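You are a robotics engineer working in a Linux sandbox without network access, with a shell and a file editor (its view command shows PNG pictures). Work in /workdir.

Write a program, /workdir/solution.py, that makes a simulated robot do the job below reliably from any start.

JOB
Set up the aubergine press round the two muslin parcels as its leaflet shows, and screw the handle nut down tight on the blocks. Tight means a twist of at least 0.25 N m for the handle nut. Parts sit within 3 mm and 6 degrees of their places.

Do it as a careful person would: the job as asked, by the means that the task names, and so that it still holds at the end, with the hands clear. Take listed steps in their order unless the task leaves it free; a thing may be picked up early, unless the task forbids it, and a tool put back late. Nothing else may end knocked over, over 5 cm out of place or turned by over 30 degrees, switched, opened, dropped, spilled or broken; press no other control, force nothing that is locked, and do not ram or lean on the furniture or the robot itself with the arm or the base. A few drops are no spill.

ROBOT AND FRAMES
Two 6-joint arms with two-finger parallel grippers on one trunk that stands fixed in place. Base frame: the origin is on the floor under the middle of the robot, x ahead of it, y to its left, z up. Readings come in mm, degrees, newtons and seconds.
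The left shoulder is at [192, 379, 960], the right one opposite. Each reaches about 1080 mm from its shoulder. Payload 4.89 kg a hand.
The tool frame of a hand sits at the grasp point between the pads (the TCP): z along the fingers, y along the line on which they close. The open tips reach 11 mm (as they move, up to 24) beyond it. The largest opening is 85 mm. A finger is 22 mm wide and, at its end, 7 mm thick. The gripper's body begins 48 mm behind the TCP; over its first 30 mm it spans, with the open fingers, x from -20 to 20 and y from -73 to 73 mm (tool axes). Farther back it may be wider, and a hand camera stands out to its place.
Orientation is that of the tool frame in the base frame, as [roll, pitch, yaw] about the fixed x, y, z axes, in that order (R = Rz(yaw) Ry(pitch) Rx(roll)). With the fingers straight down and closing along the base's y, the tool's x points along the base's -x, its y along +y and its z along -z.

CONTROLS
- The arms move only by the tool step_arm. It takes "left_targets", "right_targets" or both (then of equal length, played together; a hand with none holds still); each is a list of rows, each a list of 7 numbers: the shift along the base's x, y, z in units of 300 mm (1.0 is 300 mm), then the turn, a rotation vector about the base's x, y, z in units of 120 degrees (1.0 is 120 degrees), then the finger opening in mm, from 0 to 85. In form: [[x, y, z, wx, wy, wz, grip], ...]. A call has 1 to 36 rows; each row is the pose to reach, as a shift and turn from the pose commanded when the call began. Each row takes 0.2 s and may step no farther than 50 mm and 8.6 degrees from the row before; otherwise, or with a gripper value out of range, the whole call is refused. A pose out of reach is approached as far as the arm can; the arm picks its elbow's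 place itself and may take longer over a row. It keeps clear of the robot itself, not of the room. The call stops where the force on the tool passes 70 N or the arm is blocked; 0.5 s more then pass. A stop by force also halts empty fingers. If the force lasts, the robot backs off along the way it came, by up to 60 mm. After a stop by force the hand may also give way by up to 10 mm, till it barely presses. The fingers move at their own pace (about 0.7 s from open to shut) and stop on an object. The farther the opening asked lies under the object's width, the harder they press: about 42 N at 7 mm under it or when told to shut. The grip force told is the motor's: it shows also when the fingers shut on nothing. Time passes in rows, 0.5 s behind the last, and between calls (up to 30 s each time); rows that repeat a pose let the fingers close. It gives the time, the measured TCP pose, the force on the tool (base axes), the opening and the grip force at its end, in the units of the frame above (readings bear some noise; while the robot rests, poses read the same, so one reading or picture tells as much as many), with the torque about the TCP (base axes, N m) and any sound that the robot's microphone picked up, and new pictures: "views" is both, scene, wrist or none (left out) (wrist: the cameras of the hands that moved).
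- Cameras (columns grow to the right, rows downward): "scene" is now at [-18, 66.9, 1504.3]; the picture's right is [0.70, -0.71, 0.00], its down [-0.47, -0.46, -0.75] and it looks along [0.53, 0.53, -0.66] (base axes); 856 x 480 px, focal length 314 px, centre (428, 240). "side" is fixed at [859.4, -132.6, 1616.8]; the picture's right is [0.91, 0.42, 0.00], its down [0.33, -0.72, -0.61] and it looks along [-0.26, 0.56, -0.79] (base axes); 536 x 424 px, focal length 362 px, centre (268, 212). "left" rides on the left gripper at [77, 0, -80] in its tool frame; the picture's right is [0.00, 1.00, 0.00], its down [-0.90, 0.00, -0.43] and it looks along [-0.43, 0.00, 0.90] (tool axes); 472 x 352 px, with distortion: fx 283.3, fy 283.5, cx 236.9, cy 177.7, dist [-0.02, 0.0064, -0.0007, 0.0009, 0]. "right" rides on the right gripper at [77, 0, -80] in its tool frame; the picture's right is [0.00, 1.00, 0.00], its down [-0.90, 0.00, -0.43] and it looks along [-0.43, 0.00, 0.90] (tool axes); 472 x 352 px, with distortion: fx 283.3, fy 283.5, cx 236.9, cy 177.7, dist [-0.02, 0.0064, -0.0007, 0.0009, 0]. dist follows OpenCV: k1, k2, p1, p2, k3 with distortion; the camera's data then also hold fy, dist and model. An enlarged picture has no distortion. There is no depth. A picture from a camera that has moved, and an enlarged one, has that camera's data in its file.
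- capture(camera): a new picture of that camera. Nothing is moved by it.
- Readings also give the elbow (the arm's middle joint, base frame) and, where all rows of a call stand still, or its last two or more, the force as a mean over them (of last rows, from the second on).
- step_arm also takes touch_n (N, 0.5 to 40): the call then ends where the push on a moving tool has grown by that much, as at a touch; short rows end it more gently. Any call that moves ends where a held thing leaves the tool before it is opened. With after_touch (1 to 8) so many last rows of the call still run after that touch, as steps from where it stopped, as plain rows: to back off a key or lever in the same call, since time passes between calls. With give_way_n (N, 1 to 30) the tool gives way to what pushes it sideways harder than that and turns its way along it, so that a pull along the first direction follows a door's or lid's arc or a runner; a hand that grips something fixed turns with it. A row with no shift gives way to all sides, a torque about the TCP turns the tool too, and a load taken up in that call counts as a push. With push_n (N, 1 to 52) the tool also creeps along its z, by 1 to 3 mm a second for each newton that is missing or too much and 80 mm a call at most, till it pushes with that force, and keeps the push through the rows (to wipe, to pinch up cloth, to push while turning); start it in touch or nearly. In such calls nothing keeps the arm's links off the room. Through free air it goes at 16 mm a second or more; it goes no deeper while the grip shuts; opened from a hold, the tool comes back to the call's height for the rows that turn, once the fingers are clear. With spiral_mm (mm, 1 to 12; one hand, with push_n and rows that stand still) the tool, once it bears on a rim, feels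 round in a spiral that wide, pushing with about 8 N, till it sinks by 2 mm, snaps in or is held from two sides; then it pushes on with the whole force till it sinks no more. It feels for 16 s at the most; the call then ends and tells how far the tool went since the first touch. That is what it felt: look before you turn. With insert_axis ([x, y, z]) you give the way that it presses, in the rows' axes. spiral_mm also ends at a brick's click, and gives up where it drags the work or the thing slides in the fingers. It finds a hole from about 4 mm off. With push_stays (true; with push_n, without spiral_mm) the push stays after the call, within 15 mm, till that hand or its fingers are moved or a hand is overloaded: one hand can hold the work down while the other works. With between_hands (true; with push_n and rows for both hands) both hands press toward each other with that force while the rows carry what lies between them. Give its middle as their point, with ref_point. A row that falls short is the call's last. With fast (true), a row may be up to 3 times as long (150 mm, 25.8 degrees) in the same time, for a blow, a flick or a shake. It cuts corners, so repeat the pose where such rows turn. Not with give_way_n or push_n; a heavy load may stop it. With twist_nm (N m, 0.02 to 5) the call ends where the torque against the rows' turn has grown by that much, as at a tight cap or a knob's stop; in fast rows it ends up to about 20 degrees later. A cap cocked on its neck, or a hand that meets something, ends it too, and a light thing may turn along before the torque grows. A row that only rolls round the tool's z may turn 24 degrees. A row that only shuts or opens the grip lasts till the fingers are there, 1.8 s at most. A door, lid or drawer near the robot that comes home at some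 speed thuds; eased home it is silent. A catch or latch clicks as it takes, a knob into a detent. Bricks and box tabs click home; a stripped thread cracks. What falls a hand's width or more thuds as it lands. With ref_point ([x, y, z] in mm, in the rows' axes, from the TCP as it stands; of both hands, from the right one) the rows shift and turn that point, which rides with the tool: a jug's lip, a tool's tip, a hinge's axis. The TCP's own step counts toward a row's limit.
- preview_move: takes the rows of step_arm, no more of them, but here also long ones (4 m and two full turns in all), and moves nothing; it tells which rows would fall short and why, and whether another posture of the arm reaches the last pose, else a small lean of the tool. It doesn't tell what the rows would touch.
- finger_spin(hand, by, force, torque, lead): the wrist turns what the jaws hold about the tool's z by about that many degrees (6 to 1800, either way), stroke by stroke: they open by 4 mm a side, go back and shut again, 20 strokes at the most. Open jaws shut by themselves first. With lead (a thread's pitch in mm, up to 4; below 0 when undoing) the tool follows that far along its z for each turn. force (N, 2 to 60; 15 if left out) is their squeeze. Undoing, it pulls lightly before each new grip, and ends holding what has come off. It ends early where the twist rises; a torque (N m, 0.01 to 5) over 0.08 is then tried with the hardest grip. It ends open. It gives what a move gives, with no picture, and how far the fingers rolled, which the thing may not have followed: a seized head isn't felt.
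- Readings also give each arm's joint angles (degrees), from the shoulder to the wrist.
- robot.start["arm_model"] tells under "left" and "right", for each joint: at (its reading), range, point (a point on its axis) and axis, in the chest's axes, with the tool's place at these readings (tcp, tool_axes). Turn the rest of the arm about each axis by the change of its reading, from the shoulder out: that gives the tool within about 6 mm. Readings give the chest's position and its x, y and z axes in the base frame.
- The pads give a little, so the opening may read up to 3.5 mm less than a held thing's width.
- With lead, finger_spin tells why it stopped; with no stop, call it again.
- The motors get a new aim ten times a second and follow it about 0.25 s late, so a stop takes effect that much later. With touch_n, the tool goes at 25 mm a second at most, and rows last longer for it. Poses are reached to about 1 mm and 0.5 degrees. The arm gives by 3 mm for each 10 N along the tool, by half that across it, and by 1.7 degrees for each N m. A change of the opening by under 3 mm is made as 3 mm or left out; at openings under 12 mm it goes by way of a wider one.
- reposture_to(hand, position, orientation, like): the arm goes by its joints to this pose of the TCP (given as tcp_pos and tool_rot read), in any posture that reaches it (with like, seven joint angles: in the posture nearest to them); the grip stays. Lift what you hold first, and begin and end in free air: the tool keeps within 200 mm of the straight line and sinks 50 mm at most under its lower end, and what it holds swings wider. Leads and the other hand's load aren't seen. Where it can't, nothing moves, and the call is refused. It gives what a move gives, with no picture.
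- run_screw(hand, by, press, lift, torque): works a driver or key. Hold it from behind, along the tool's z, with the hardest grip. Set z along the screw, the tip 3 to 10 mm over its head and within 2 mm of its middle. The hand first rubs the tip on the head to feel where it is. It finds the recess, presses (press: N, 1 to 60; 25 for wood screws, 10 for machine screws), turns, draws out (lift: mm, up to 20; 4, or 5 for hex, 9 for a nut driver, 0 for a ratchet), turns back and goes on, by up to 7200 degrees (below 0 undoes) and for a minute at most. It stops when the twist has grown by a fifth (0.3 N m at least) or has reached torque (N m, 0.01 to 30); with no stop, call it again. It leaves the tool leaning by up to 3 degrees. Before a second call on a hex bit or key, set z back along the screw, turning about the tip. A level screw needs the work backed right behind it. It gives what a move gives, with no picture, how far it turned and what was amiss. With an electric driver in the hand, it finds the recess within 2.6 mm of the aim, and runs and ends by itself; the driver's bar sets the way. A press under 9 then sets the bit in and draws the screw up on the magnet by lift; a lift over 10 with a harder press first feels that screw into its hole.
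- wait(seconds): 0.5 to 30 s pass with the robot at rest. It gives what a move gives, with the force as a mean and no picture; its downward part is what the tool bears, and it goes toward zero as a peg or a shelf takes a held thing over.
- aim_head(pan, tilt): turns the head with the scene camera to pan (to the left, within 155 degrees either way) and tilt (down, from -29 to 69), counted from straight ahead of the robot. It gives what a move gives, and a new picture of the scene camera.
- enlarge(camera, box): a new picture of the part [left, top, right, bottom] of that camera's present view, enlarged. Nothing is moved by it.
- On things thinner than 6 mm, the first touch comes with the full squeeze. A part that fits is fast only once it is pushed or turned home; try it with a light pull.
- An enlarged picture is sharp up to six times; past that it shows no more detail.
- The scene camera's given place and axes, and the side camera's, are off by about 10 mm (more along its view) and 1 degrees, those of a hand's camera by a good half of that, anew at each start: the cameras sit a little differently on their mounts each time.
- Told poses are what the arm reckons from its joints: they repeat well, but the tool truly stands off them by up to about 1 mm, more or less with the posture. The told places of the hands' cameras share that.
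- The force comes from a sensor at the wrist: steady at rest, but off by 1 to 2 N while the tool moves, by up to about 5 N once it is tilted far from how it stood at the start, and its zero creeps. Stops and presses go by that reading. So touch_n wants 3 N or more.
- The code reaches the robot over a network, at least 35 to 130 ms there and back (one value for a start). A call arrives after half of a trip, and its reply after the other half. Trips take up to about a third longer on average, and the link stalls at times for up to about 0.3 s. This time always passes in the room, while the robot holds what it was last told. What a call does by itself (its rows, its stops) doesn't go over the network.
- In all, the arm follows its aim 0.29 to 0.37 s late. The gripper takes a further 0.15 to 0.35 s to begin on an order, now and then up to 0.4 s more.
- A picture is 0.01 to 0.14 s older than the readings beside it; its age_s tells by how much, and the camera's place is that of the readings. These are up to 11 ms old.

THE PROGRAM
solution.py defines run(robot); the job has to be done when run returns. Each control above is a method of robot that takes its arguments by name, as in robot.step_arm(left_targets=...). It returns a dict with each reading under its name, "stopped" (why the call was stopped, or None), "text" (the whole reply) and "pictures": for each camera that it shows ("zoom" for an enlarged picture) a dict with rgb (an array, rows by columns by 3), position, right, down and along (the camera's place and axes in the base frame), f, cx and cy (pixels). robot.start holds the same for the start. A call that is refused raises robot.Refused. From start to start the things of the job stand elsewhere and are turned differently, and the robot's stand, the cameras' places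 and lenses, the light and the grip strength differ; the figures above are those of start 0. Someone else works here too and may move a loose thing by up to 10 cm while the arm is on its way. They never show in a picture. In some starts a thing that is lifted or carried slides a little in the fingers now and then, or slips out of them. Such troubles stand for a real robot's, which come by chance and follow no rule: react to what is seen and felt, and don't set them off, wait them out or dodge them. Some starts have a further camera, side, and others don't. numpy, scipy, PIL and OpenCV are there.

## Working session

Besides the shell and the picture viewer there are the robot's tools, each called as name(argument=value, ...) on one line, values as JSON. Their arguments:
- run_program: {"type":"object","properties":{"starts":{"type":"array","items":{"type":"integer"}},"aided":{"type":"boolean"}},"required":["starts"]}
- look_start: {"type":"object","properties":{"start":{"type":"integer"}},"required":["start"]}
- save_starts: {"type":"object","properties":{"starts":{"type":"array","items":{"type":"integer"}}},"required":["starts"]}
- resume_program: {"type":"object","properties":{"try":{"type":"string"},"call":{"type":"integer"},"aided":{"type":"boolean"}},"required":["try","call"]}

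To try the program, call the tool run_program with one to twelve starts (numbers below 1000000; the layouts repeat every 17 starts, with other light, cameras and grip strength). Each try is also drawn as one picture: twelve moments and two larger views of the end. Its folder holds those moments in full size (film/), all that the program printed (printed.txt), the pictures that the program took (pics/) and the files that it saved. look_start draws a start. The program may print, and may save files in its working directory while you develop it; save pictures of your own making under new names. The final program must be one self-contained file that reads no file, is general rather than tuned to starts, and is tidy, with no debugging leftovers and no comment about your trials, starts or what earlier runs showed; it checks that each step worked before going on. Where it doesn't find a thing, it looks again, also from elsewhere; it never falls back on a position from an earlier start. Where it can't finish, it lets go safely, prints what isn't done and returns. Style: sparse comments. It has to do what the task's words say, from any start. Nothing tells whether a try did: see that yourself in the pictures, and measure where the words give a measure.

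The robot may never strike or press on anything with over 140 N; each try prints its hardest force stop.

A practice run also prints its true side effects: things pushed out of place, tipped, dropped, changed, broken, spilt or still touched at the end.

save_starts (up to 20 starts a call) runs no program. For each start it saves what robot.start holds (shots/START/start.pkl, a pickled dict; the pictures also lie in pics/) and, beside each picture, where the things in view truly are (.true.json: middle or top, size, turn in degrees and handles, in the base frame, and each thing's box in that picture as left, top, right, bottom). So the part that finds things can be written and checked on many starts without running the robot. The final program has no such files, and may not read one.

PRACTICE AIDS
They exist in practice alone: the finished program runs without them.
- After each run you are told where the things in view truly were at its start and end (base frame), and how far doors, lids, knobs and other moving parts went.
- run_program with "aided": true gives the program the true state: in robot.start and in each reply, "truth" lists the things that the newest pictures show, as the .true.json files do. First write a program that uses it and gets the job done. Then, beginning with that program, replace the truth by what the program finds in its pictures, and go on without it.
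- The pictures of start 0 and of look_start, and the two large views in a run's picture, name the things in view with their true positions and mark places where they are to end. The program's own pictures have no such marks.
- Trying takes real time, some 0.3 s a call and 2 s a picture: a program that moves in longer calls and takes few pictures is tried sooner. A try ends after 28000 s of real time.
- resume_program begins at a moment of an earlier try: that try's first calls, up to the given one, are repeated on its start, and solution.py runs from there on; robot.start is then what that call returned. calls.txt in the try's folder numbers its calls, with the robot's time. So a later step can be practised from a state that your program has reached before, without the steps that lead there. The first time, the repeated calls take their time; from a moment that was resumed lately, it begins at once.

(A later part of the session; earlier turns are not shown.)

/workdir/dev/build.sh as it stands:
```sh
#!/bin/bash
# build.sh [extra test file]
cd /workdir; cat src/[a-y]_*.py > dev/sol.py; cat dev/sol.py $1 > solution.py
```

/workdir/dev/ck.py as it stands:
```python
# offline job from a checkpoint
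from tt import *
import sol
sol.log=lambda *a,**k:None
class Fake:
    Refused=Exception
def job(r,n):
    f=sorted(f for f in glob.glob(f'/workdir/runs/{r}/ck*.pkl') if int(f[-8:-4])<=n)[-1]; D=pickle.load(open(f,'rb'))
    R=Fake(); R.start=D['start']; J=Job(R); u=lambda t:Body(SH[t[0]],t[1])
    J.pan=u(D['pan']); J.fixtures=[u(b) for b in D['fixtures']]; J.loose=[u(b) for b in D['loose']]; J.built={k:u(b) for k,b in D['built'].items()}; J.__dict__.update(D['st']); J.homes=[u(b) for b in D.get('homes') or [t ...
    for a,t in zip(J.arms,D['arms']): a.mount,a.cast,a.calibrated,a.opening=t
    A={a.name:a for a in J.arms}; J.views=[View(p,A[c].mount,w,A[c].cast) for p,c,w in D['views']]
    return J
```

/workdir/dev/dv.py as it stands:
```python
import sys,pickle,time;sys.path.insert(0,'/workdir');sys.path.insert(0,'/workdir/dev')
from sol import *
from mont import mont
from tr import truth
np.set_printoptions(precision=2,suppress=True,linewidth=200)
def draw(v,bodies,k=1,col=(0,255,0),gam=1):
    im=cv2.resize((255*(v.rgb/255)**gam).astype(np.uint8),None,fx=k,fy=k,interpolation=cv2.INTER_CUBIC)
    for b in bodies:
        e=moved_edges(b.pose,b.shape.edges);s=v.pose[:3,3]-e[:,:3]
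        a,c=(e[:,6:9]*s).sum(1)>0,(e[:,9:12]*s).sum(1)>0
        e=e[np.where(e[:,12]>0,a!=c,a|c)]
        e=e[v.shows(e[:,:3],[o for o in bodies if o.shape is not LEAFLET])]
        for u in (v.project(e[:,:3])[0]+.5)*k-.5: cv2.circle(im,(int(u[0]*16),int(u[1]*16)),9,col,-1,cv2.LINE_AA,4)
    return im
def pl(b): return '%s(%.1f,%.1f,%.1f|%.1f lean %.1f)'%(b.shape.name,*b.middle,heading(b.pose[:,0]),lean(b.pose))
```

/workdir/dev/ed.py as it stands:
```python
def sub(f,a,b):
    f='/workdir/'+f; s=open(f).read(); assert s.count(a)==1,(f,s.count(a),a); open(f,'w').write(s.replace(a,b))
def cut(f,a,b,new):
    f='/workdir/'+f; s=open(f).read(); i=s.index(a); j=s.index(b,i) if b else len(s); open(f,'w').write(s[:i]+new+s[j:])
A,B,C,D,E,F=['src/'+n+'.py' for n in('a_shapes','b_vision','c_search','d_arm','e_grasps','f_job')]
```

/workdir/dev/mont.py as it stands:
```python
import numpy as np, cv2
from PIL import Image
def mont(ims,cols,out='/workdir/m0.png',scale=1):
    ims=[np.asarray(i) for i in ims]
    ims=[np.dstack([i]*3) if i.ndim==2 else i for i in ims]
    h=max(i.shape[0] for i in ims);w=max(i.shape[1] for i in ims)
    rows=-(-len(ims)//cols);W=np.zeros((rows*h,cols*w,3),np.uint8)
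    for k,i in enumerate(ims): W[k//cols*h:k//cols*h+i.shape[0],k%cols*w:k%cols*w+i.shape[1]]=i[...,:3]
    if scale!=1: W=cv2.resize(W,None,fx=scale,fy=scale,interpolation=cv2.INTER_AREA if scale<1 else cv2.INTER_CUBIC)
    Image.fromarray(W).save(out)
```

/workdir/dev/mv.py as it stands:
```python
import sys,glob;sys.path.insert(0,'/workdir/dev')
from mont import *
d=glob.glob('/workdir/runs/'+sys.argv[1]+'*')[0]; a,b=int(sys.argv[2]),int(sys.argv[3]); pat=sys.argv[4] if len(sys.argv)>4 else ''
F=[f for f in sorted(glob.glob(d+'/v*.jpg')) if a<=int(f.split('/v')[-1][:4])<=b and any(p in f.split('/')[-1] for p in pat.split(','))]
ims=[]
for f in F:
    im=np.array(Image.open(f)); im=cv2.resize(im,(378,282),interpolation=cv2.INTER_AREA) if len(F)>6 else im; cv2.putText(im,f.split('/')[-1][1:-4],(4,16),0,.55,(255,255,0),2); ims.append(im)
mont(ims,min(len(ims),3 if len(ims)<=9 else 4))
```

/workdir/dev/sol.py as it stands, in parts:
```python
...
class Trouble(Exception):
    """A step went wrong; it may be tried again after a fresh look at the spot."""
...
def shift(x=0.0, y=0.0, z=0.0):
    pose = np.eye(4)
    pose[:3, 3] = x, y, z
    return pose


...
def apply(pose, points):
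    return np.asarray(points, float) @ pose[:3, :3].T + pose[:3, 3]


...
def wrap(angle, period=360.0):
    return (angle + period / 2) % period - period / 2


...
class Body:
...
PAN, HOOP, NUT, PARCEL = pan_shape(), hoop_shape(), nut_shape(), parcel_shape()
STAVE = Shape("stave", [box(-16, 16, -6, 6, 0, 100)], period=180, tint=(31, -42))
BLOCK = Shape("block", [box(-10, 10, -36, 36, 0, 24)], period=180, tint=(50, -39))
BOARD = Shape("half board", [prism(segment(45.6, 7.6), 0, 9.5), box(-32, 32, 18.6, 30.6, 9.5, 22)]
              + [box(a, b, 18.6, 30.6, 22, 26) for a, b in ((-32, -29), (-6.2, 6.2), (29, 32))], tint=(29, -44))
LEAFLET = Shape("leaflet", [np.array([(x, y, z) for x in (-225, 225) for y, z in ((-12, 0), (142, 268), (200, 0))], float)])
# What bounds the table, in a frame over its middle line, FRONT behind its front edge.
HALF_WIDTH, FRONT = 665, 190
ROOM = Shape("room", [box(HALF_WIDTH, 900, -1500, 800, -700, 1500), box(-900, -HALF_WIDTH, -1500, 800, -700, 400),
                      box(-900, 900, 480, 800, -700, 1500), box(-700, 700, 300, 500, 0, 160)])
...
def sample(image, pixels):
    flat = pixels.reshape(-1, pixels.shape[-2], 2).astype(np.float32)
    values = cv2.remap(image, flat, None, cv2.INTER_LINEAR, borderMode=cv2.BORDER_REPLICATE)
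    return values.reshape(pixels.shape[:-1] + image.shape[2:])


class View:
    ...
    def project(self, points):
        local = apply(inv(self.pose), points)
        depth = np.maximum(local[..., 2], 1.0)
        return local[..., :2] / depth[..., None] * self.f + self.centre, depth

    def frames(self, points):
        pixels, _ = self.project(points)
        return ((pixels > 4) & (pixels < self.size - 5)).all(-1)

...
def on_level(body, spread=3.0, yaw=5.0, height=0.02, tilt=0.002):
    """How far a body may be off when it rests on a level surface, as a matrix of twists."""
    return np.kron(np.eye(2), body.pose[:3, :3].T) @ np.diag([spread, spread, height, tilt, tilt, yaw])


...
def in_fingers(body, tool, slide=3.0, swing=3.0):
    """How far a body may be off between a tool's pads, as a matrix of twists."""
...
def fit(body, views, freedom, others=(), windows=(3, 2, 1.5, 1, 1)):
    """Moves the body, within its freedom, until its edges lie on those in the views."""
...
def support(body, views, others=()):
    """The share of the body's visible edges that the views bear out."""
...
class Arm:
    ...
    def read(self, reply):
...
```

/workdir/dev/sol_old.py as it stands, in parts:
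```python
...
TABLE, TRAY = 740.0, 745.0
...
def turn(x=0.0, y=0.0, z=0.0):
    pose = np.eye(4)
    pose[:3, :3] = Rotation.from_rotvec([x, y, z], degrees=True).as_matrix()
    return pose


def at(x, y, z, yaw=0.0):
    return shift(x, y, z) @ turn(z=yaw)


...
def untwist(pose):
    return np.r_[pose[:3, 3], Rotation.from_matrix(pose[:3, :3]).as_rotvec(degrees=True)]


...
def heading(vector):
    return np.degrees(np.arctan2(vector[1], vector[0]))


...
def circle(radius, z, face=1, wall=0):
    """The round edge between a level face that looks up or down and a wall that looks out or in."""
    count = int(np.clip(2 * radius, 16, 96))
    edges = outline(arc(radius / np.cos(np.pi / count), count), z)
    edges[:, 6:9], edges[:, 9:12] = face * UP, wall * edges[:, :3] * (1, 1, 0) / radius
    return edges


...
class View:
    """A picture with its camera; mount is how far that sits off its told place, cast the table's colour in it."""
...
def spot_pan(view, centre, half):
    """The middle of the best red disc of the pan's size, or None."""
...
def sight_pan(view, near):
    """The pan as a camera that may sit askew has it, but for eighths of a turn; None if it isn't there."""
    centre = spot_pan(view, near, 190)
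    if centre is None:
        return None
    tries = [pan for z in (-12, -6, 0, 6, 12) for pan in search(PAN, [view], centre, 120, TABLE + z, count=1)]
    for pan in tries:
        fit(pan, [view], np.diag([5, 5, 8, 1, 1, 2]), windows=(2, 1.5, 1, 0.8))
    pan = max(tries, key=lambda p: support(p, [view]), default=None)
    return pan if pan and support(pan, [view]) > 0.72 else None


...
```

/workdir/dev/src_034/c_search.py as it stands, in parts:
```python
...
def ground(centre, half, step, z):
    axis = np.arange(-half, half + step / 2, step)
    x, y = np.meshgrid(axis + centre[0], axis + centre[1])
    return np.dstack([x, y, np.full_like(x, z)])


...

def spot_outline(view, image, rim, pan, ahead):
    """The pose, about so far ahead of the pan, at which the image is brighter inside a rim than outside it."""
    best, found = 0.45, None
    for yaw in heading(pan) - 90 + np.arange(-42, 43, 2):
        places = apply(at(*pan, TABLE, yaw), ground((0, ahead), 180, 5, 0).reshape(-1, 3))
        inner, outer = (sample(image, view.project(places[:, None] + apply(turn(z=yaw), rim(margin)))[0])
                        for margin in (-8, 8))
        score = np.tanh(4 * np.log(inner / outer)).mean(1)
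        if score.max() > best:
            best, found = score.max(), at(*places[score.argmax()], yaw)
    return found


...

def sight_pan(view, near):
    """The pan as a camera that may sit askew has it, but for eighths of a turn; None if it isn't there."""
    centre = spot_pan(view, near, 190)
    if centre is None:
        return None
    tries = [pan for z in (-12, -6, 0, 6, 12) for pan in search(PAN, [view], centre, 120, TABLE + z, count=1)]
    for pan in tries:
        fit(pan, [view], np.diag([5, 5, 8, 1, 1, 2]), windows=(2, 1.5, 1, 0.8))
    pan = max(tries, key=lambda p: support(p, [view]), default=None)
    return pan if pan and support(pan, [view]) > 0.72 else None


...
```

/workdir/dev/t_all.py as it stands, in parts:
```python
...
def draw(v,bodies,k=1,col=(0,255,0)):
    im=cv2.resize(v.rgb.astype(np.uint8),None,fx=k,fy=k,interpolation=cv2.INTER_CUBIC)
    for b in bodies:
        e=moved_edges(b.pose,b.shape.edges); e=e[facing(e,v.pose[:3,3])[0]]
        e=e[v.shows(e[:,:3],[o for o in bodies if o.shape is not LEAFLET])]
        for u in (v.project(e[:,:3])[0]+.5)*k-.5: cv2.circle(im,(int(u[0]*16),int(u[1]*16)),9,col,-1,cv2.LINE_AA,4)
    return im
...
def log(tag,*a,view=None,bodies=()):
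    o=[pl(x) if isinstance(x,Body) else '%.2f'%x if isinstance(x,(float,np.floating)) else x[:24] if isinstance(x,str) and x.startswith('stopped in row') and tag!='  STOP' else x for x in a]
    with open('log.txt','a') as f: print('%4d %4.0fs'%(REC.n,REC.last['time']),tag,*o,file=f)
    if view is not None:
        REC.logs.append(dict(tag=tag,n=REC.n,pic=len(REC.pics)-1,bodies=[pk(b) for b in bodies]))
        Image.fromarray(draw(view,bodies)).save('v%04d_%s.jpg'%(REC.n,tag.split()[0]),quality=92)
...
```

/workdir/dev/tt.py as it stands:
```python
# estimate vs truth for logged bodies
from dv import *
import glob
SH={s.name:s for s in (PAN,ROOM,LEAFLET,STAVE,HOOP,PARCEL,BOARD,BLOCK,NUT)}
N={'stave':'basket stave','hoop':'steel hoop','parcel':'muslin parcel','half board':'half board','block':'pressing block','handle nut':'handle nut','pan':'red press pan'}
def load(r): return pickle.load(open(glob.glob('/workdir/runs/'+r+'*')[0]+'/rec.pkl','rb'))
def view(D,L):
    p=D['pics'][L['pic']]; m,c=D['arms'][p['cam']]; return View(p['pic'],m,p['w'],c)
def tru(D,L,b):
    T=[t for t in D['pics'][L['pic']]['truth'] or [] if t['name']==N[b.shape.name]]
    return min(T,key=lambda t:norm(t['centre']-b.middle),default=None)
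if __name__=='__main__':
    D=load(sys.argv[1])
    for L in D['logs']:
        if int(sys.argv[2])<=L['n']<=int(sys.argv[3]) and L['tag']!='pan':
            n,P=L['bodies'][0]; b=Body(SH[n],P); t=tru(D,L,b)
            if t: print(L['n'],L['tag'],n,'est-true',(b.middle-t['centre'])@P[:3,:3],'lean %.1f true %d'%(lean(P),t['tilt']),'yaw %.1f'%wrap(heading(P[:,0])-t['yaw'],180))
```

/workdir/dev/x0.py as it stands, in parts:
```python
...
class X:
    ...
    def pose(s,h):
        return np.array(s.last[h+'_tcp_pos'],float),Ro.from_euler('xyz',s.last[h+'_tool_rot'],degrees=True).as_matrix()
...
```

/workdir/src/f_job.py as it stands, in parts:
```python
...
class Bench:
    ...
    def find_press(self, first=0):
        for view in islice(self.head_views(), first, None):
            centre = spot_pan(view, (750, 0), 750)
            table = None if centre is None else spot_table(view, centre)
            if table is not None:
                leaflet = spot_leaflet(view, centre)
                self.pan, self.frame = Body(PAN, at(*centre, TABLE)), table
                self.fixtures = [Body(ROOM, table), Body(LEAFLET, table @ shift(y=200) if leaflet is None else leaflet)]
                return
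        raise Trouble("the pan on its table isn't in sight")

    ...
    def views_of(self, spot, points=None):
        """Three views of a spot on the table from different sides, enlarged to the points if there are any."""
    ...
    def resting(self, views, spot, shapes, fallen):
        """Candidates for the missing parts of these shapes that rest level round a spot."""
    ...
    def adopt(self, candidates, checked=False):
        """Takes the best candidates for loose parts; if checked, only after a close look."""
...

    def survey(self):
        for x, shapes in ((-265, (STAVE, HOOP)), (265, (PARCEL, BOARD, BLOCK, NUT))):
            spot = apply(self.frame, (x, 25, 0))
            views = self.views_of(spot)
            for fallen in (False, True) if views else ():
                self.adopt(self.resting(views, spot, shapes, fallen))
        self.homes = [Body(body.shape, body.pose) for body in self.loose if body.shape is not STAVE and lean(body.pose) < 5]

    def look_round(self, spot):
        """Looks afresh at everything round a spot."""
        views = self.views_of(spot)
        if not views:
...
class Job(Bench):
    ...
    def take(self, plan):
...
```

View /workdir/m0.png

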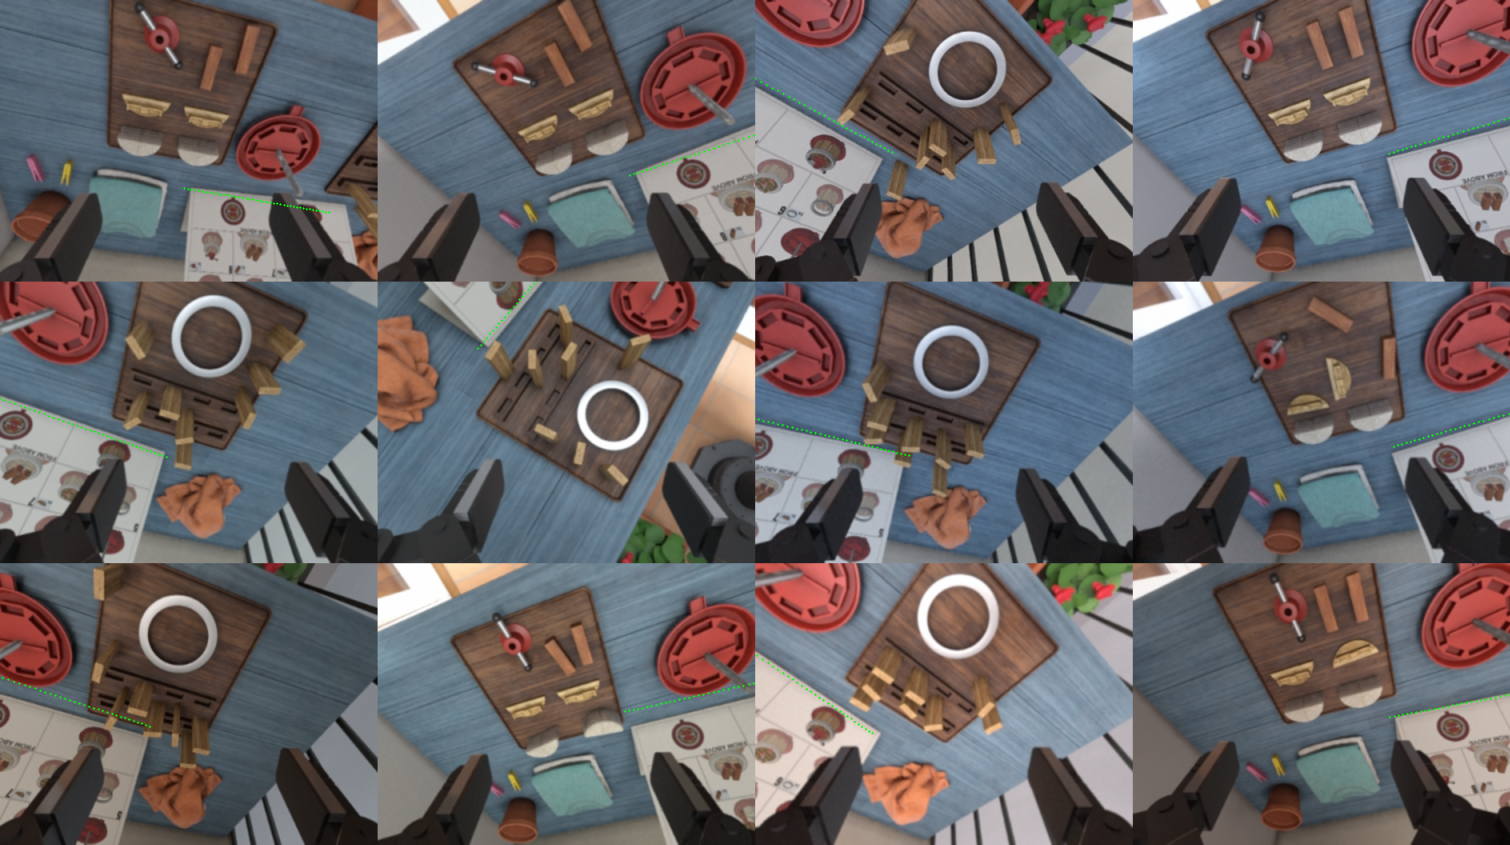

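```bash
cd /workdir/dev; python3 - <<'E'
from ed import *
cut(C,"def spot_outline(","def sight_pan(",'''def spot_outline(views, shade, rim, margin, frames, offsets):
    """The pose, in one of the frames and at one of the offsets, with a brighter shade inside a rim than outside it."""
    images, best, found = [shade(view.rgb + 5) for view in views], 0.45, None
    for frame in frames:
        inner, outer = (apply(frame, offsets[:, None] + rim(side * margin)) for side in (-1, 1))
        steps = [np.tanh(4 * np.log(sample(image, view.project(inner)[0]) / sample(image, view.project(outer)[0])))
                 for view, image in zip(views, images)]
        framed = np.array([view.frames(inner) for view in views])
        score = (steps * framed).sum((0, 2)) / np.maximum(framed.sum((0, 2)), inner.shape[1])
        if score.max() > best:
            best, found = score.max(), frame @ shift(*offsets[score.argmax()])
    return found


def spot_leaflet(views, margin, frames, offsets):
    """The leaflet is a pale sheet that leans back."""
    def rim(margin):
        foot = [(x, -margin, max(0, -1.73 * margin)) for x in np.linspace(-195, 195, 14)]
        return foot + [(side * (210 + margin), 0.5 * s, 0.866 * s) for side in (-1, 1) for s in np.linspace(20, 280, 7)]
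    return spot_outline(views, lambda rgb: rgb[..., 0], rim, margin, frames, offsets.reshape(-1, 3))


def spot_table(view, frames):
    """The table is bluer than what lies before it and beside it."""
    def rim(margin):
        points = [(x, -FRONT - 5 - 3 * margin, 0) for x in np.linspace(-600, 600, 20)]
        return points + [(side * (HALF_WIDTH + 2 * margin), y, 0) for side in (-1, 1) for y in range(-150, 300, 50)]
    return spot_outline([view], lambda rgb: rgb[..., 2] / rgb[..., 0], rim, 8, frames, ground((0, 0), 180, 5, 0).reshape(-1, 3))


''')
E
python3 - <<'E'
print(open('/workdir/src/c_search.py').read().count('spot_outline'))
E
grep -n "spot_table\|spot_leaflet" *.py | grep -v "^sol\|^t_all" | head
```

```text
3
e1.py:16:cut(C,'def spot_leaflet','def sight_pan','''def spot_outline(view, image, rim, pan, ahead):
e1.py:29:def spot_leaflet(view, pan):
e1.py:38:def spot_table(view, pan):
e2.py:57:            table = None if centre is None else spot_table(view, centre)
e2.py:59:                leaflet = spot_leaflet(view, centre)
lay.py:15:    v=View(R.start['pictures']['scene']); c=spot_pan(v,(750,0),750); L=Body(LEAFLET,spot_leaflet(v,c))
old_b_tail.py:32:def spot_leaflet(view, pan):
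t1.py:5:    t0=time.time();c=spot_pan(v,(750,0),750);l=spot_leaflet(v,c)
```

```bash
cd /workdir/dev; python3 - <<'E'
from ed import *
cut(C,"def spot_outline(","def sight_pan(",'''def spot_outline(views, shade, rim, frames, offsets):
    """The pose, in one of the frames and at one of the offsets, with a brighter shade inside a rim than outside it."""
    images, offsets = [shade(view.rgb + 5) for view in views], offsets.reshape(-1, 1, 3)
    best, found = 0.45, None
    for frame in frames:
        inner, outer = (apply(frame, offsets + rim(margin)) for margin in (-8, 8))
        ratios = [sample(image, view.project(inner)[0]) / sample(image, view.project(outer)[0])
                  for view, image in zip(views, images)]
        framed = np.array([view.frames(inner) for view in views])
        score = (np.tanh(4 * np.log(ratios)) * framed).sum((0, 2)) / np.maximum(framed.sum((0, 2)), inner.shape[1])
        if score.max() > best:
            best, found = score.max(), frame @ shift(*offsets[score.argmax(), 0])
    return found


def spot_leaflet(views, frames, offsets):
    """The leaflet is a pale sheet that leans back."""
    def rim(margin):
        points = [(x, -margin) for x in np.linspace(-195, 195, 14)]
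        points += [(side * (210 + margin), s) for side in (-1, 1) for s in np.linspace(20, 280, 7)]
        return [(x, 0.5 * s, 0.866 * s) for x, s in points]
    return spot_outline(views, lambda rgb: rgb[..., 0], rim, frames, offsets)


def spot_table(views, frames, offsets):
    """The table is bluer than what lies before it and beside it."""
    def rim(margin):
        points = [(x, -FRONT - 5 - 3 * margin, 0) for x in np.linspace(-600, 600, 20)]
        return points + [(side * (HALF_WIDTH + 2 * margin), y, 0) for side in (-1, 1) for y in range(-150, 300, 50)]
    return spot_outline(views, lambda rgb: rgb[..., 2] / rgb[..., 0], rim, frames, offsets)


''')
sub(F,'''            table = None if centre is None else spot_table(view, centre)
            if table is not None:
                leaflet = spot_leaflet(view, centre)
''','''            if centre is None:
                continue
            frames = [at(*centre, TABLE, heading(centre) - 90 + yaw) for yaw in range(-42, 43, 2)]
            table = spot_table([view], frames, ground((0, 0), 180, 5, 0))
            if table is not None:
                leaflet = spot_leaflet([view], frames, ground((0, 260), 180, 5, 0))
''')
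E
./build.sh dev/rec.py
cat > l1.py <<'E'
from ck import *
import sol_old as O
ims=[]
for s in range(34,46):
    r='034_start%d'%s
    cks=sorted(int(f[-8:-4]) for f in glob.glob(f'/workdir/runs/{r}/ck*.pkl'))
    J=job(r,cks[2]); L=J.fixtures[1]
    v=View(J.robot.start['pictures']['scene']); c=spot_pan(v,(750,0),750)
    frames = [at(*c, TABLE, heading(c) - 90 + yaw) for yaw in range(-42, 43, 2)]
    t=spot_table([v],frames,ground((0,0),180,5,0)); l=spot_leaflet([v],frames,ground((0,260),180,5,0))
    t0=time.time()
    P=spot_leaflet(J.views,[L.pose@turn(z=y) for y in range(-8,9)],ground((0,0),60,2,0))
    print(s,len(J.views),untwist(inv(J.frame)@t)[[0,1,5]],untwist(inv(L.pose)@l)[[0,1,5]],None if P is None else untwist(inv(L.pose)@P)[[0,1,5]],'%.1f'%(time.time()-t0))
    if P is None: P=L.pose
    V=sorted(J.views,key=lambda v:-v.frames(apply(L.pose,[(x,0,0) for x in range(-200,201,20)])).sum())[:1]
    for v in V:
        im=v.rgb.astype(np.uint8).copy()
        for u in v.project(apply(P,[(x,0,0) for x in range(-210,211,10)]+[(x,.5*s,.866*s) for x in(-210,210) for s in range(0,290,10)]))[0]: cv2.circle(im,(int(u[0]),int(u[1])),1,(0,255,0),-1)
        ims.append(im)
mont(ims,4,scale=0.8)
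E
python3 l1.py
```

```text
34 6 [ 0.  0. -0.] [ 0.  0. -0.] [-11.68 -27.12   5.  ] 1.3
35 6 [ 0.  0. -0.] [ 0. -0. -0.] [14.55 15.5  -2.  ] 1.4
36 6 [-0.  0.  0.] [0. 0. 0.] [ 11.79 -12.21  -1.  ] 1.3
37 6 [0. 0. 0.] [0. 0. 0.] [17.45 10.93  3.  ] 1.2
38 6 [0. 0. 0.] [0. 0. 0.] [-2.2  41.94  3.  ] 1.2
39 6 [-0.  0. -0.] [0. 0. 0.] [ -7.58 -12.27   2.  ] 1.3
40 6 [ 0.  0. -0.] [0. 0. 0.] [-2.31 17.96  1.  ] 1.2
41 6 [0. 0. 0.] [-0.  0.  0.] [-9.71 19.23  5.  ] 1.2
42 6 [ 0. -0.  0.] [0. 0. 0.] [-16.07  -3.72  -1.  ] 1.2
43 6 [ 0.  0. -0.] [0. 0. 0.] [ -5.58 -12.2    2.  ] 1.0
44 6 [0. 0. 0.] [0. 0. 0.] [  9.18 -33.7    2.  ] 1.0
45 6 [0. 0. 0.] [-0.  0.  0.] [ -9.05 -59.85  -1.  ] 1.0
```

View /workdir/m0.png

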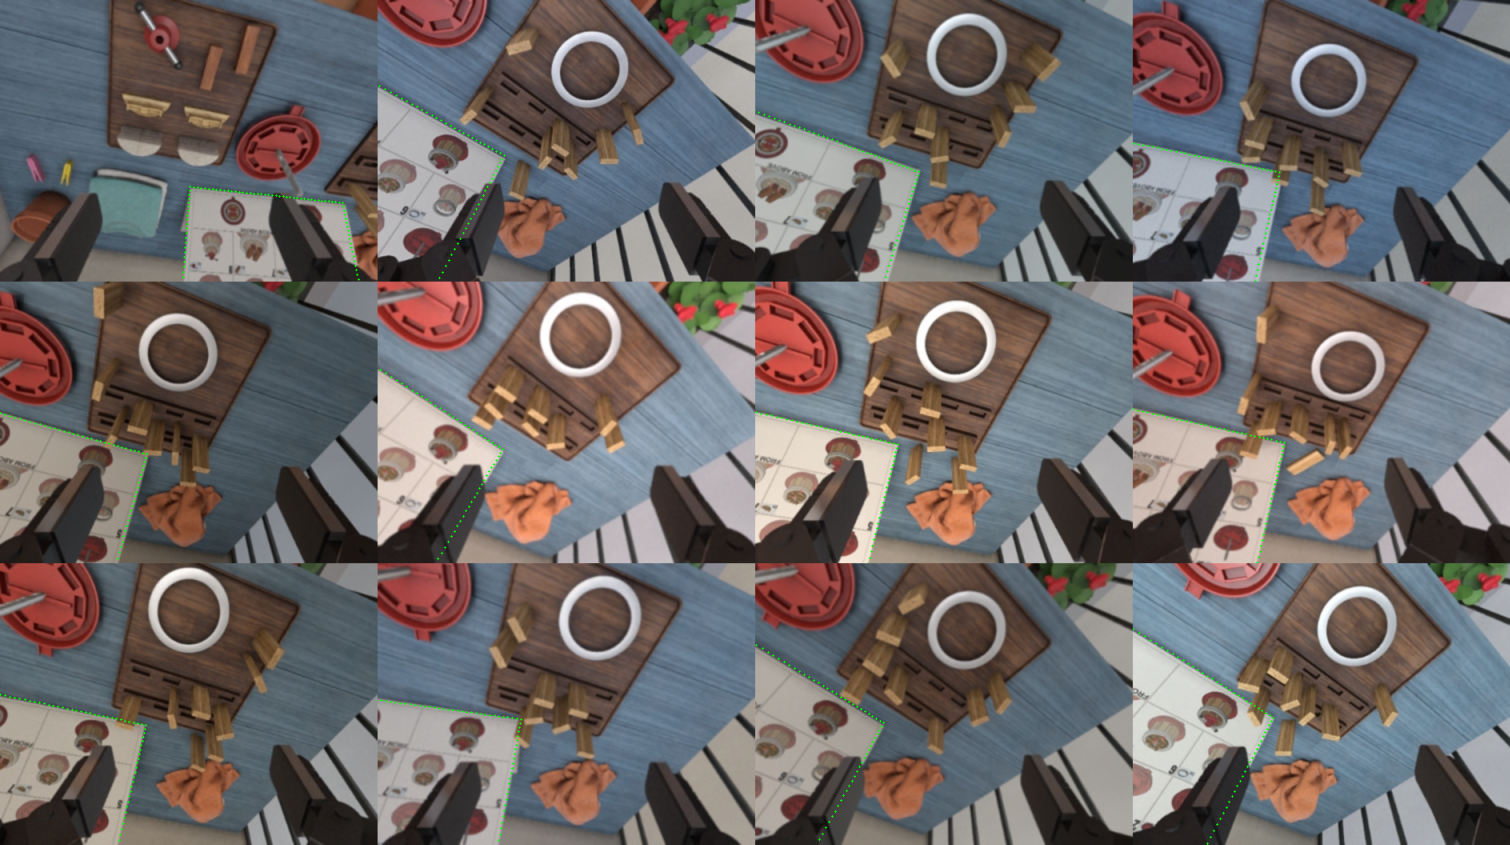

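```bash
cd /workdir/dev; cat > l2.py <<'E'
from ck import *
for r in ['034_start%d'%s for s in range(34,46)]+['024_start%d'%s for s in range(28,34)]+['028_start1','028_start5','028_start6','028_start9']:
    cks=sorted(int(f[-8:-4]) for f in glob.glob(f'/workdir/runs/{r}/ck*.pkl'))
    J=job(r,cks[2]); L=J.fixtures[1]
    t0=time.time()
    P=spot_leaflet(J.views,[J.frame@turn(z=y) for y in range(-12,13)],ground((0,240),105,3,0))
    print(r,len(J.views),untwist(inv(J.frame)@L.pose)[[0,1,5]],None if P is None else untwist(inv(J.frame)@P)[[0,1,5]],apply(inv(J.frame),J.pan.pose[:3,3])[:2],'%.1f'%(time.time()-t0))
E
python3 l2.py
```

```text
034_start34 6 [  5. 270.  -0.] [ -6.24 243.38   5.  ] [57.46 85.48] 2.6
034_start35 6 [-35. 215.  -0.] [-21.02 229.41  -3.  ] [11.47  3.51] 2.6
034_start36 6 [-69.13 234.33  -4.  ] [-58.88 221.98  -5.  ] [-9.   -4.18] 2.6
034_start37 6 [-42.13 243.65   2.  ] [-25.47 256.76   5.  ] [ 0.44 49.08] 2.6
034_start38 6 [-29.39 198.82  -4.  ] [-28.81 240.54  -1.  ] [19.15 86.35] 2.6
034_start39 6 [-42.13 248.54  -8.  ] [-50.44 237.57  -6.  ] [-5.11 44.99] 2.5
034_start40 6 [ -6.1  209.72   2.  ] [ -8.94 227.84   3.  ] [ 8.26 53.29] 2.6
034_start41 6 [-29.39 201.3   -2.  ] [-38.58 220.28   3.  ] [-6.42 55.81] 2.6
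034_start42 6 [ -0.75 241.27   6.  ] [-16.14 239.63   6.  ] [-6.15 -8.25] 2.5
034_start43 6 [-13.21 246.03  10.  ] [-15.75 232.81  12.  ] [  1.46 -38.48] 2.5
034_start44 6 [-49.23 251.25  -6.  ] [-45.   216.67  -4.  ] [-0.11 36.02] 2.3
034_start45 6 [-36.42 247.14  -4.  ] [-49.8  188.06  -5.  ] [-33.17 -53.26] 2.5
024_start28 6 [-37.41 261.42  -6.  ] [  7.68 203.88  -3.  ] [79.06 30.16] 2.6
024_start29 6 [-32.43 223.23  -4.  ] [-41.58 247.57  -5.  ] [  6.92 -12.06] 2.6
024_start30 6 [-42.33 232.7   -4.  ] [-61.49 238.87  -4.  ] [-15.35  51.28] 2.6
024_start31 6 [ -6.3  236.77   6.  ] [-22.52 236.     4.  ] [-22.66 -12.41] 2.5
024_start32 6 [-28.44 248.28  -8.  ] [-10.56 234.03  -7.  ] [39.07 84.77] 2.5
024_start33 6 [-44.35 241.75 -10.  ] [-57.19 240.33 -11.  ] [-11.33 -23.92] 2.6
028_start1 6 [-35. 210.   0.] [-63. 228.   0.] [-12.62   2.54] 2.6
028_start5 6 [-46.44 273.49  -8.  ] [-46.31 240.82  -4.  ] [ 7.66 40.39] 2.5
028_start6 6 [ -1.87 199.93   4.  ] [  4.14 225.28   2.  ] [17.22 51.05] 2.7
028_start9 6 [-13.56 256.5    8.  ] [-39.7  224.84   7.  ] [-30.18 -40.94] 2.5
```

```bash
cd /workdir/dev; python3 - <<'E'
from ed import *
cut(C,"def spot_outline(","def sight_pan(",'''def spot_outline(views, shade, rim, frames, offsets):
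    """The pose, in one of the frames and at one of the offsets, with a brighter shade inside a rim than outside it."""
    images, offsets = [shade(view.rgb + 5) for view in views], offsets.reshape(-1, 1, 3)
    best, found = 0.45, None
    for frame in frames:
        inner, outer = (apply(frame, offsets + rim(margin)) for margin in (-8, 8))
        ratios = [sample(image, view.project(inner)[0]) / sample(image, view.project(outer)[0])
                  for view, image in zip(views, images)]
        framed = np.array([view.frames(inner) for view in views])
        score = (np.tanh(4 * np.log(ratios)) * framed).sum((0, 2)) / np.maximum(framed.sum((0, 2)), inner.shape[1])
        if score.max() > best:
            best, found = score.max(), frame @ shift(*offsets[score.argmax(), 0])
    return found


def spot_table(view, pan):
    """The table is bluer than what lies before it and beside it."""
    def rim(margin):
        points = [(x, -FRONT - 5 - 3 * margin, 0) for x in np.linspace(-600, 600, 20)]
        return points + [(side * (HALF_WIDTH + 2 * margin), y, 0) for side in (-1, 1) for y in range(-150, 300, 50)]
    frames = [at(*pan, TABLE, heading(pan) - 90 + yaw) for yaw in range(-42, 43, 2)]
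    return spot_outline([view], lambda rgb: rgb[..., 2] / rgb[..., 0], rim, frames, ground((0, 0), 180, 5, 0))


def spot_leaflet(views, table):
    """The leaflet is a pale sheet that leans back on the table's far half."""
    def rim(margin):
        points = [(x, -margin) for x in np.linspace(-195, 195, 14)]
        points += [(side * (210 + margin), s) for side in (-1, 1) for s in np.linspace(20, 280, 7)]
        return [(x, 0.5 * s, 0.866 * s) for x, s in points]
    frames = [table @ turn(z=yaw) for yaw in range(-16, 17)]
    return spot_outline(views, lambda rgb: rgb[..., 0], rim, frames, ground((0, 240), 120, 3, 0))


''')
cut(F,"            if centre is None:\n                continue\n            frames","        raise Trouble(\"the pan on its table",'''            table = None if centre is None else spot_table(view, centre)
            if table is not None:
                self.pan, self.frame = Body(PAN, at(*centre, TABLE)), table
                # Till the leaflet is measured, the arms keep out of all the room that it might take.
                self.fixtures = [Body(ROOM, table)] + [Body(LEAFLET, table @ shift(x, 185)) for x in (-60, 60)]
                return
''')
cut(F,"    def survey(self):","        self.homes = [",'''    def survey(self):
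        spots = apply(self.frame, [(-265, 25, 0), (265, 25, 0)])
        sights = [self.views_of(spot) for spot in spots]
        leaflet = spot_leaflet(self.views, self.frame) if self.views else None
        log("leaflet", None if leaflet is None else untwist(inv(self.frame) @ leaflet)[[0, 1, 5]])
        if leaflet is not None:
            self.fixtures[1:] = [Body(LEAFLET, leaflet)]
        for spot, views, shapes in zip(spots, sights, ((STAVE, HOOP), (PARCEL, BOARD, BLOCK, NUT))):
            for fallen in (False, True) if views else ():
                self.adopt(self.resting(views, spot, shapes, fallen))
''')
sub(A,"for x in (-225, 225) for y, z in ((-12, 0), (142, 268), (200, 0))]","for x in (-218, 218) for y, z in ((-4, 0), (148, 268), (200, 0))]")
E
./build.sh dev/rec.py; sed -n '/def survey/,/def look_round/p' ../src/f_job.py
cat > h1.py <<'E'
from tt import *
import collections
rows=[]
for d in sorted(glob.glob('../runs/0[23]*')):
    try: D=load(d[8:])
    except Exception: continue
    if 'arms' not in D: continue
    for L in D['logs']:
        if L['tag']=='hold' and L['bodies'][0][0]=='parcel':
            v=view(D,L); P=L['bodies'][0][1]; tool=v.tool
            pivot=shift(*apply(inv(P)@tool,(0,0,15)))
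            tries=[Body(PARCEL,P@pivot@turn(z=y)@inv(pivot)) for y in (0,-3,3,-6,6,-9,9)]
            for b in tries: fit(b,[v],in_fingers(b,tool,.2,.3),(),(2,1.5,1,.8))
            m=np.array([support(b,[v]) for b in tries]); k=np.argmax(m+.04*(np.arange(7)==0))
            t=tru(D,L,tries[0]) if D['pics'][L['pic']]['truth'] else None
            e=[wrap(heading(b.pose[:,0])-t['yaw'],180) for b in (tries[0],tries[k])] if t else None
            rows.append((k,m[0],m[k]))
            if k or (t and abs(e[0])>2.5): print(d[8:],L['n'],k,m,untwist(inv(P)@tries[k].pose)[5].round(1),e and np.array(e))
print(len(rows),sum(r[0]>0 for r in rows))
E
python3 h1.py
```

```text
    def survey(self):
        spots = apply(self.frame, [(-265, 25, 0), (265, 25, 0)])
        sights = [self.views_of(spot) for spot in spots]
        leaflet = spot_leaflet(self.views, self.frame) if self.views else None
        log("leaflet", None if leaflet is None else untwist(inv(self.frame) @ leaflet)[[0, 1, 5]])
        if leaflet is not None:
            self.fixtures[1:] = [Body(LEAFLET, leaflet)]
        for spot, views, shapes in zip(spots, sights, ((STAVE, HOOP), (PARCEL, BOARD, BLOCK, NUT))):
            for fallen in (False, True) if views else ():
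                self.adopt(self.resting(views, spot, shapes, fallen))
        self.homes = [Body(body.shape, body.pose) for body in self.loose if body.shape is not STAVE and lean(body.pose) < 5]

    def look_round(self, spot):
034_start39 280 1 [0.54 0.64 0.51 0.28 0.46 0.25 0.5 ] -3.0 None
034_start39 283 1 [0.47 0.62 0.39 0.38 0.43 0.25 0.46] -3.0 None
034_start39 325 1 [0.83 0.88 0.78 0.56 0.56 0.42 0.56] -2.9 None
034_start39 329 1 [0.71 0.79 0.72 0.49 0.62 0.45 0.53] -2.9 None
034_start39 371 1 [0.64 0.72 0.49 0.47 0.42 0.37 0.4 ] -2.9 None
034_start39 374 3 [0.46 0.49 0.5  0.57 0.43 0.31 0.47] -6.0 None
034_start39 397 2 [0.68 0.69 0.79 0.66 0.69 0.52 0.62] 3.0 None
034_start39 443 1 [0.66 0.8  0.62 0.63 0.56 0.51 0.48] -2.9 None
034_start39 447 1 [0.68 0.85 0.64 0.63 0.58 0.56 0.46] -2.9 None
034_start39 479 1 [0.82 0.89 0.7  0.63 0.7  0.43 0.66] -2.9 None
034_start39 536 1 [0.58 0.7  0.39 0.62 0.45 0.53 0.3 ] -3.0 None
034_start39 653 1 [0.56 0.64 0.27 0.34 0.24 0.33 0.18] -3.0 None
034_start39 687 4 [0.47 0.35 0.43 0.32 0.52 0.23 0.4 ] 6.0 None
034_start39 951 1 [0.66 0.74 0.62 0.73 0.52 0.58 0.49] -3.0 None
223 14
```

```bash
cd /workdir/dev; awk '$1>=55 && $1<=125' ../runs/034_start39/log.txt | cut -c1-190; python3 mv.py 034_start39 76 112 hold,look,seat,placed
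```

```text
  56  133s pan [ 0.46 -0.07 -0.3 ] 0.79
  56  133s placed 0 [ 0.11 -0.35 -0.07] 0.24 0.98
  56  133s === ck 1
  56  133s plan 1 parcel(890.5,-302.2,771.0|-92.2 lean 0.0) right 12.00 34.50 50.50 2.12 direct
  59  140s look parcel(890.1,-302.7,770.9|-92.3 lean 0.0) [-0.47 -0.46 -0.  ] 0.98
  60  144s down [-0.42  0.25  0.54  0.12  0.1  -0.11] [ 0.  -0.3  0. ] None
  61  144s look parcel(890.1,-302.6,770.9|-92.5 lean 0.0) [ 0.04  0.06 -0.  ] 0.94
  62  146s grip 33.80 29.00 [ 0.5  0.1 -0.1]
  64  148s hold [-0.06  0.25 -0.    0.02 -0.01 -0.12] 0.91 33.80 [-0.  0.] 0.71 0.72
  67  156s hold [ 0.02 -0.7  -0.02  0.01  0.02  0.  ] 0.68 32.80 [2.6 0. ] 0.60 0.58
  67  156s pan [ 0.05  0.61 -0.04] 0.85
  68  161s set [-0.61  0.47 -0.81  0.06 -0.21 -0.16] [ 0.3 -0.1  1.2] [-0.03  0.02  0.  ] stopped in row 19 (right
  69  161s pan [-0.03 -0.42 -0.1 ] 0.90
  69  161s seat [ 0.71 -1.02  0.  ] 0.30 height 0.80 0.66
  72  164s pan [0.14 0.42 0.15] 0.81
  72  164s   other 0 [ 0.24 -0.49 -0.08] 0.35 0.92
  72  164s placed 1 [ 0.43  1.72 -0.04] 5.76 0.91 WRONG
  72  164s TROUBLE a parcel seems to sit wrong
  77  171s === ck 2
  84  185s find_pan pan(816.5,28.8,812.5|-82.3 lean 0.0) 0.69
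  90  196s pan [ 0.    0.19 -0.07] 0.69
  90  196s   in press stave(770.5,23.2,801.6|-82.5 lean 0.6) 0.42 [-0.59  0.49  0.11] 0.59 
  90  196s   in press stave(858.5,72.9,801.7|144.1 lean 0.3) 0.37 [ 0.64 -0.21  0.15] 1.48 
  90  196s   in press stave(832.6,-24.0,801.5|10.0 lean 0.2) 0.28 [ 0.43 -0.24 -0.04] 2.38 
  90  196s   in press stave(781.6,62.9,801.6|-126.1 lean 0.3) 0.28 [-0.22 -0.02  0.06] 1.32 
  90  196s   in press stave(792.1,-12.3,801.2|-39.5 lean 0.2) 0.26 [ 0.13  0.81 -0.27] 2.19 
  90  196s   in press stave(868.1,-2.7,801.5|51.5 lean 0.1) 0.25 [0.1  0.21 0.01] 1.16 
  90  196s   in press stave(878.0,37.1,801.5|100.9 lean 0.2) 0.25 [-0.72 -0.13  0.02] 3.28 
  90  196s   in press stave(818.6,84.6,801.6|-173.8 lean 0.3) 0.19 [0.95 0.82 0.1 ] 1.47 
  90  196s   in press parcel(798.6,28.9,791.4|90.4 lean 0.3) 0.72 [ 0.47  2.57 -0.01] 7.22 *
  90  196s   in press parcel(851.3,33.2,792.2|-81.9 lean 0.5) 0.66 [-0.37 -0.33  0.76] 0.64 *
  90  196s review 1 15
  90  196s === ck 1
  90  196s plan 1 parcel(798.6,28.9,791.4|90.4 lean 0.3) right 12.00 34.50 41.50 5.13 direct
  93  206s look parcel(801.0,26.8,791.4|90.5 lean 0.3) [ 2.42 -2.1   0.  ] 0.98
  94  210s down [ 0.21 -0.59  0.1   0.03 -0.25 -0.2 ] [ 0.8 -0.5  0.8] None
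  95  210s look parcel(800.9,27.7,791.4|90.9 lean 0.3) [-0.19  0.86  0.  ] 0.90
  96  212s grip 33.80 29.00 [ 0.3 -0.3  0.6]
  98  214s hold [-0.01  0.28  0.01  0.02 -0.02 -0.05] 0.92 33.80 [ 2.6 -4.5] 0.72 0.70
 100  216s hold [-0.05 -0.01 -0.03  0.02  0.02 -0.07] 0.57 33.50 [-0.  0.] 0.78 0.78
 100  216s pan [ 0.01  0.2  -0.2 ] 0.43
 100  216s TROUBLE the pan isn't where it was
 106  226s hold [-0.04 -0.15 -0.01  0.02  0.01 -0.07] 0.60 33.50 [ 1.28 -1.5 ] 0.77 0.75
 107  231s set_down [ 0.09  0.29 -0.33  0.32 -0.34 -0.09] [ 0.1 -0.8  1. ] stopped in row 21 (right
 109  234s === ck 1
 116  249s find_pan pan(816.5,28.6,812.5|-82.3 lean 0.0) 0.71
 122  260s pan [-0.06  0.28  0.03] 0.73
 122  260s   in press parcel(851.2,33.2,792.0|-81.8 lean 0.5) 0.61 [-0.57 -0.2   0.56] 0.70 
 122  260s   in press parcel(851.3,34.5,792.5|-78.8 lean 1.0) 0.61 [-0.38  1.03  1.02] 3.63 
 122  260s   in press parcel(851.2,33.1,791.7|-82.0 lean 0.3) 0.60 [-0.5  -0.31  0.22] 0.42 
 122  260s   in press parcel(835.2,35.3,791.6|100.2 lean 0.1) 0.30 [-16.5    1.87   0.14] 177.54 
 122  260s   in press parcel(798.0,27.4,791.3|98.0 lean 0.1) 0.29 [-0.18  1.25 -0.16] 0.29 
 122  260s   in press parcel(852.5,42.2,791.0|128.3 lean 0.3) 0.25 [ 0.73  8.74 -0.41] 149.43 
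 122  260s   in press parcel(851.3,34.5,792.5|-78.8 lean 1.0) 0.61 [-0.38  1.03  1.02] 3.63 
 122  260s   in press parcel(851.2,33.1,791.7|-82.0 lean 0.3) 0.60 [-0.5  -0.31  0.22] 0.42 
 122  260s   in press parcel(835.2,35.3,791.6|100.2 lean 0.1) 0.30 [-16.5    1.87   0.14] 177.54 
 122  260s   in press parcel(798.0,27.4,791.3|98.0 lean 0.1) 0.29 [-0.18  1.25 -0.16] 0.29 
 122  260s   in press parcel(852.5,42.2,791.0|128.3 lean 0.3) 0.25 [ 0.73  8.74 -0.41] 149.43 
 122  260s review 0 15
 122  260s gone parcel(656.8,-30.8,766.0|0.0 lean 0.0)
```

View /workdir/m0.png

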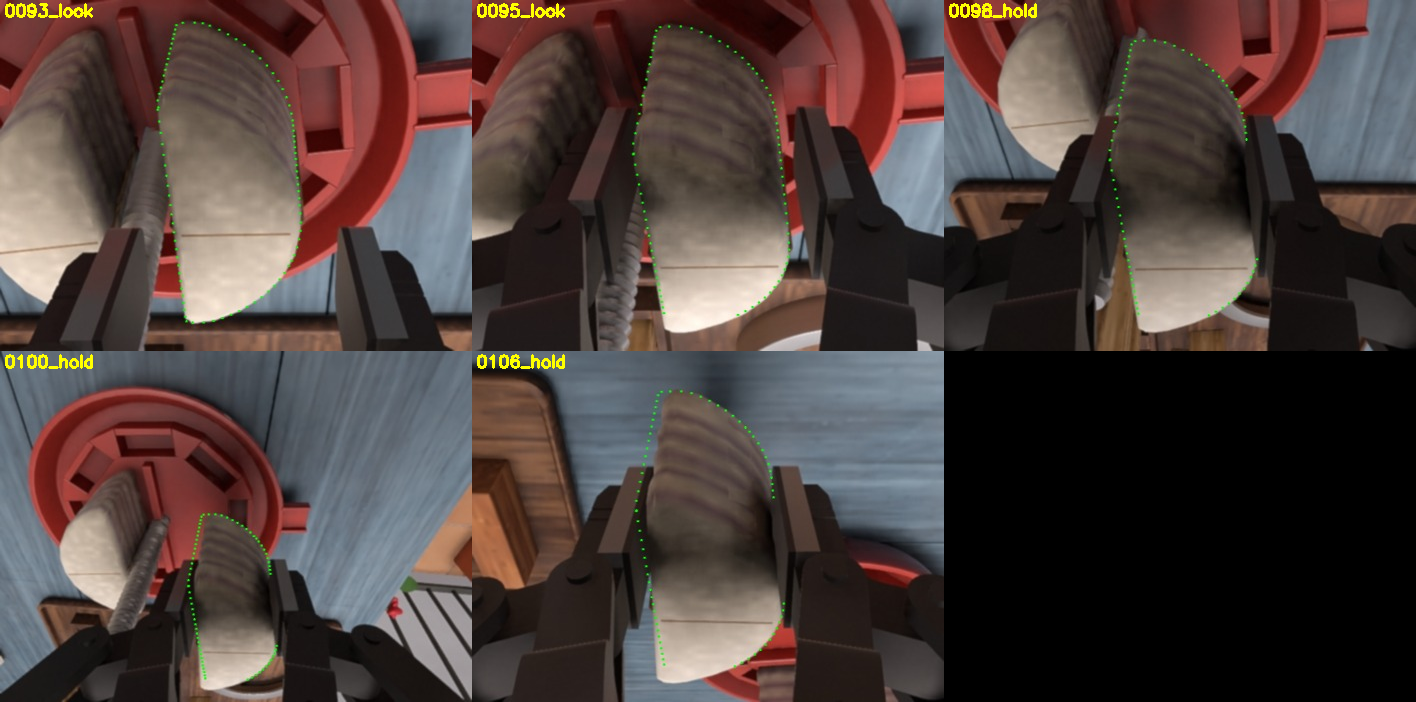

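```bash
cd /workdir/dev; cat > h2.py <<'E'
from tt import *
D=load('034_start39'); ims=[]
for L in D['logs']:
    if L['tag']=='hold' and L['n'] in (64,67,98,100,106):
        v=view(D,L); P=L['bodies'][0][1]; tool=v.tool
        pad=apply(inv(P)@tool,(0,0,15))
        R=[]
        for y in range(-12,13,2):
            for dy in (-2,0,2):
                b=Body(PARCEL,P@shift(0,dy)@shift(*pad)@turn(z=y)@shift(*-pad)); fit(b,[v],on_level(b,2,2,1,1),(),(2,1.5,1,.8)); R.append((support(b,[v]),b))
        R.sort(key=lambda r:-r[0])
        print(L['n'],pad,'now %.2f'%support(Body(PARCEL,P),[v]))
        for s,b in R[:3]: print('   %.2f'%s,untwist(shift(*-pad)@inv(P)@b.pose@shift(*pad)))
        ims.append(draw(v,[R[0][1]]))
mont(ims,3)
E
python3 h2.py
```

```text
64 [-20.87  24.2   31.99] now 0.91
   0.91 [-0.06  0.11 -0.13  0.09 -0.2  -0.08]
   0.91 [-0.02  0.2  -0.18 -0.06 -0.03 -0.41]
   0.90 [-0.13  0.38 -0.25 -0.02  0.22 -0.96]
67 [-20.9   24.91  32.01] now 0.68
   0.95 [ 2.9   2.39 -0.36 -0.22  0.4  -6.5 ]
   0.90 [ 2.94  2.13 -0.32 -0.08  0.25 -5.9 ]
   0.79 [ 2.43  1.26  0.07 -0.19  0.35 -4.58]
98 [-21.51  23.96  32.89] now 0.92
   0.94 [-0.39  0.1   0.57  0.13 -0.01 -0.7 ]
   0.94 [-0.27  0.07  0.46  0.25 -0.13 -0.5 ]
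   0.92 [-0.12  0.01  0.27  0.31 -0.19 -0.08]
100 [-21.5   23.95  32.91] now 0.57
   0.96 [ 0.65  1.06  0.58  0.04  0.14 -4.13]
   0.96 [ 0.75  0.97  0.42  0.05  0.04 -3.96]
   0.93 [ 0.78  1.02  0.49  0.22  0.02 -3.9 ]
106 [-21.49  24.08  32.91] now 0.60
   0.95 [ 0.8   1.25  0.55 -0.07  0.13 -4.05]
   0.92 [ 0.89  1.17  0.45  0.12  0.01 -3.81]
   0.90 [ 1.01  1.15  0.31  0.28 -0.1  -3.6 ]
```

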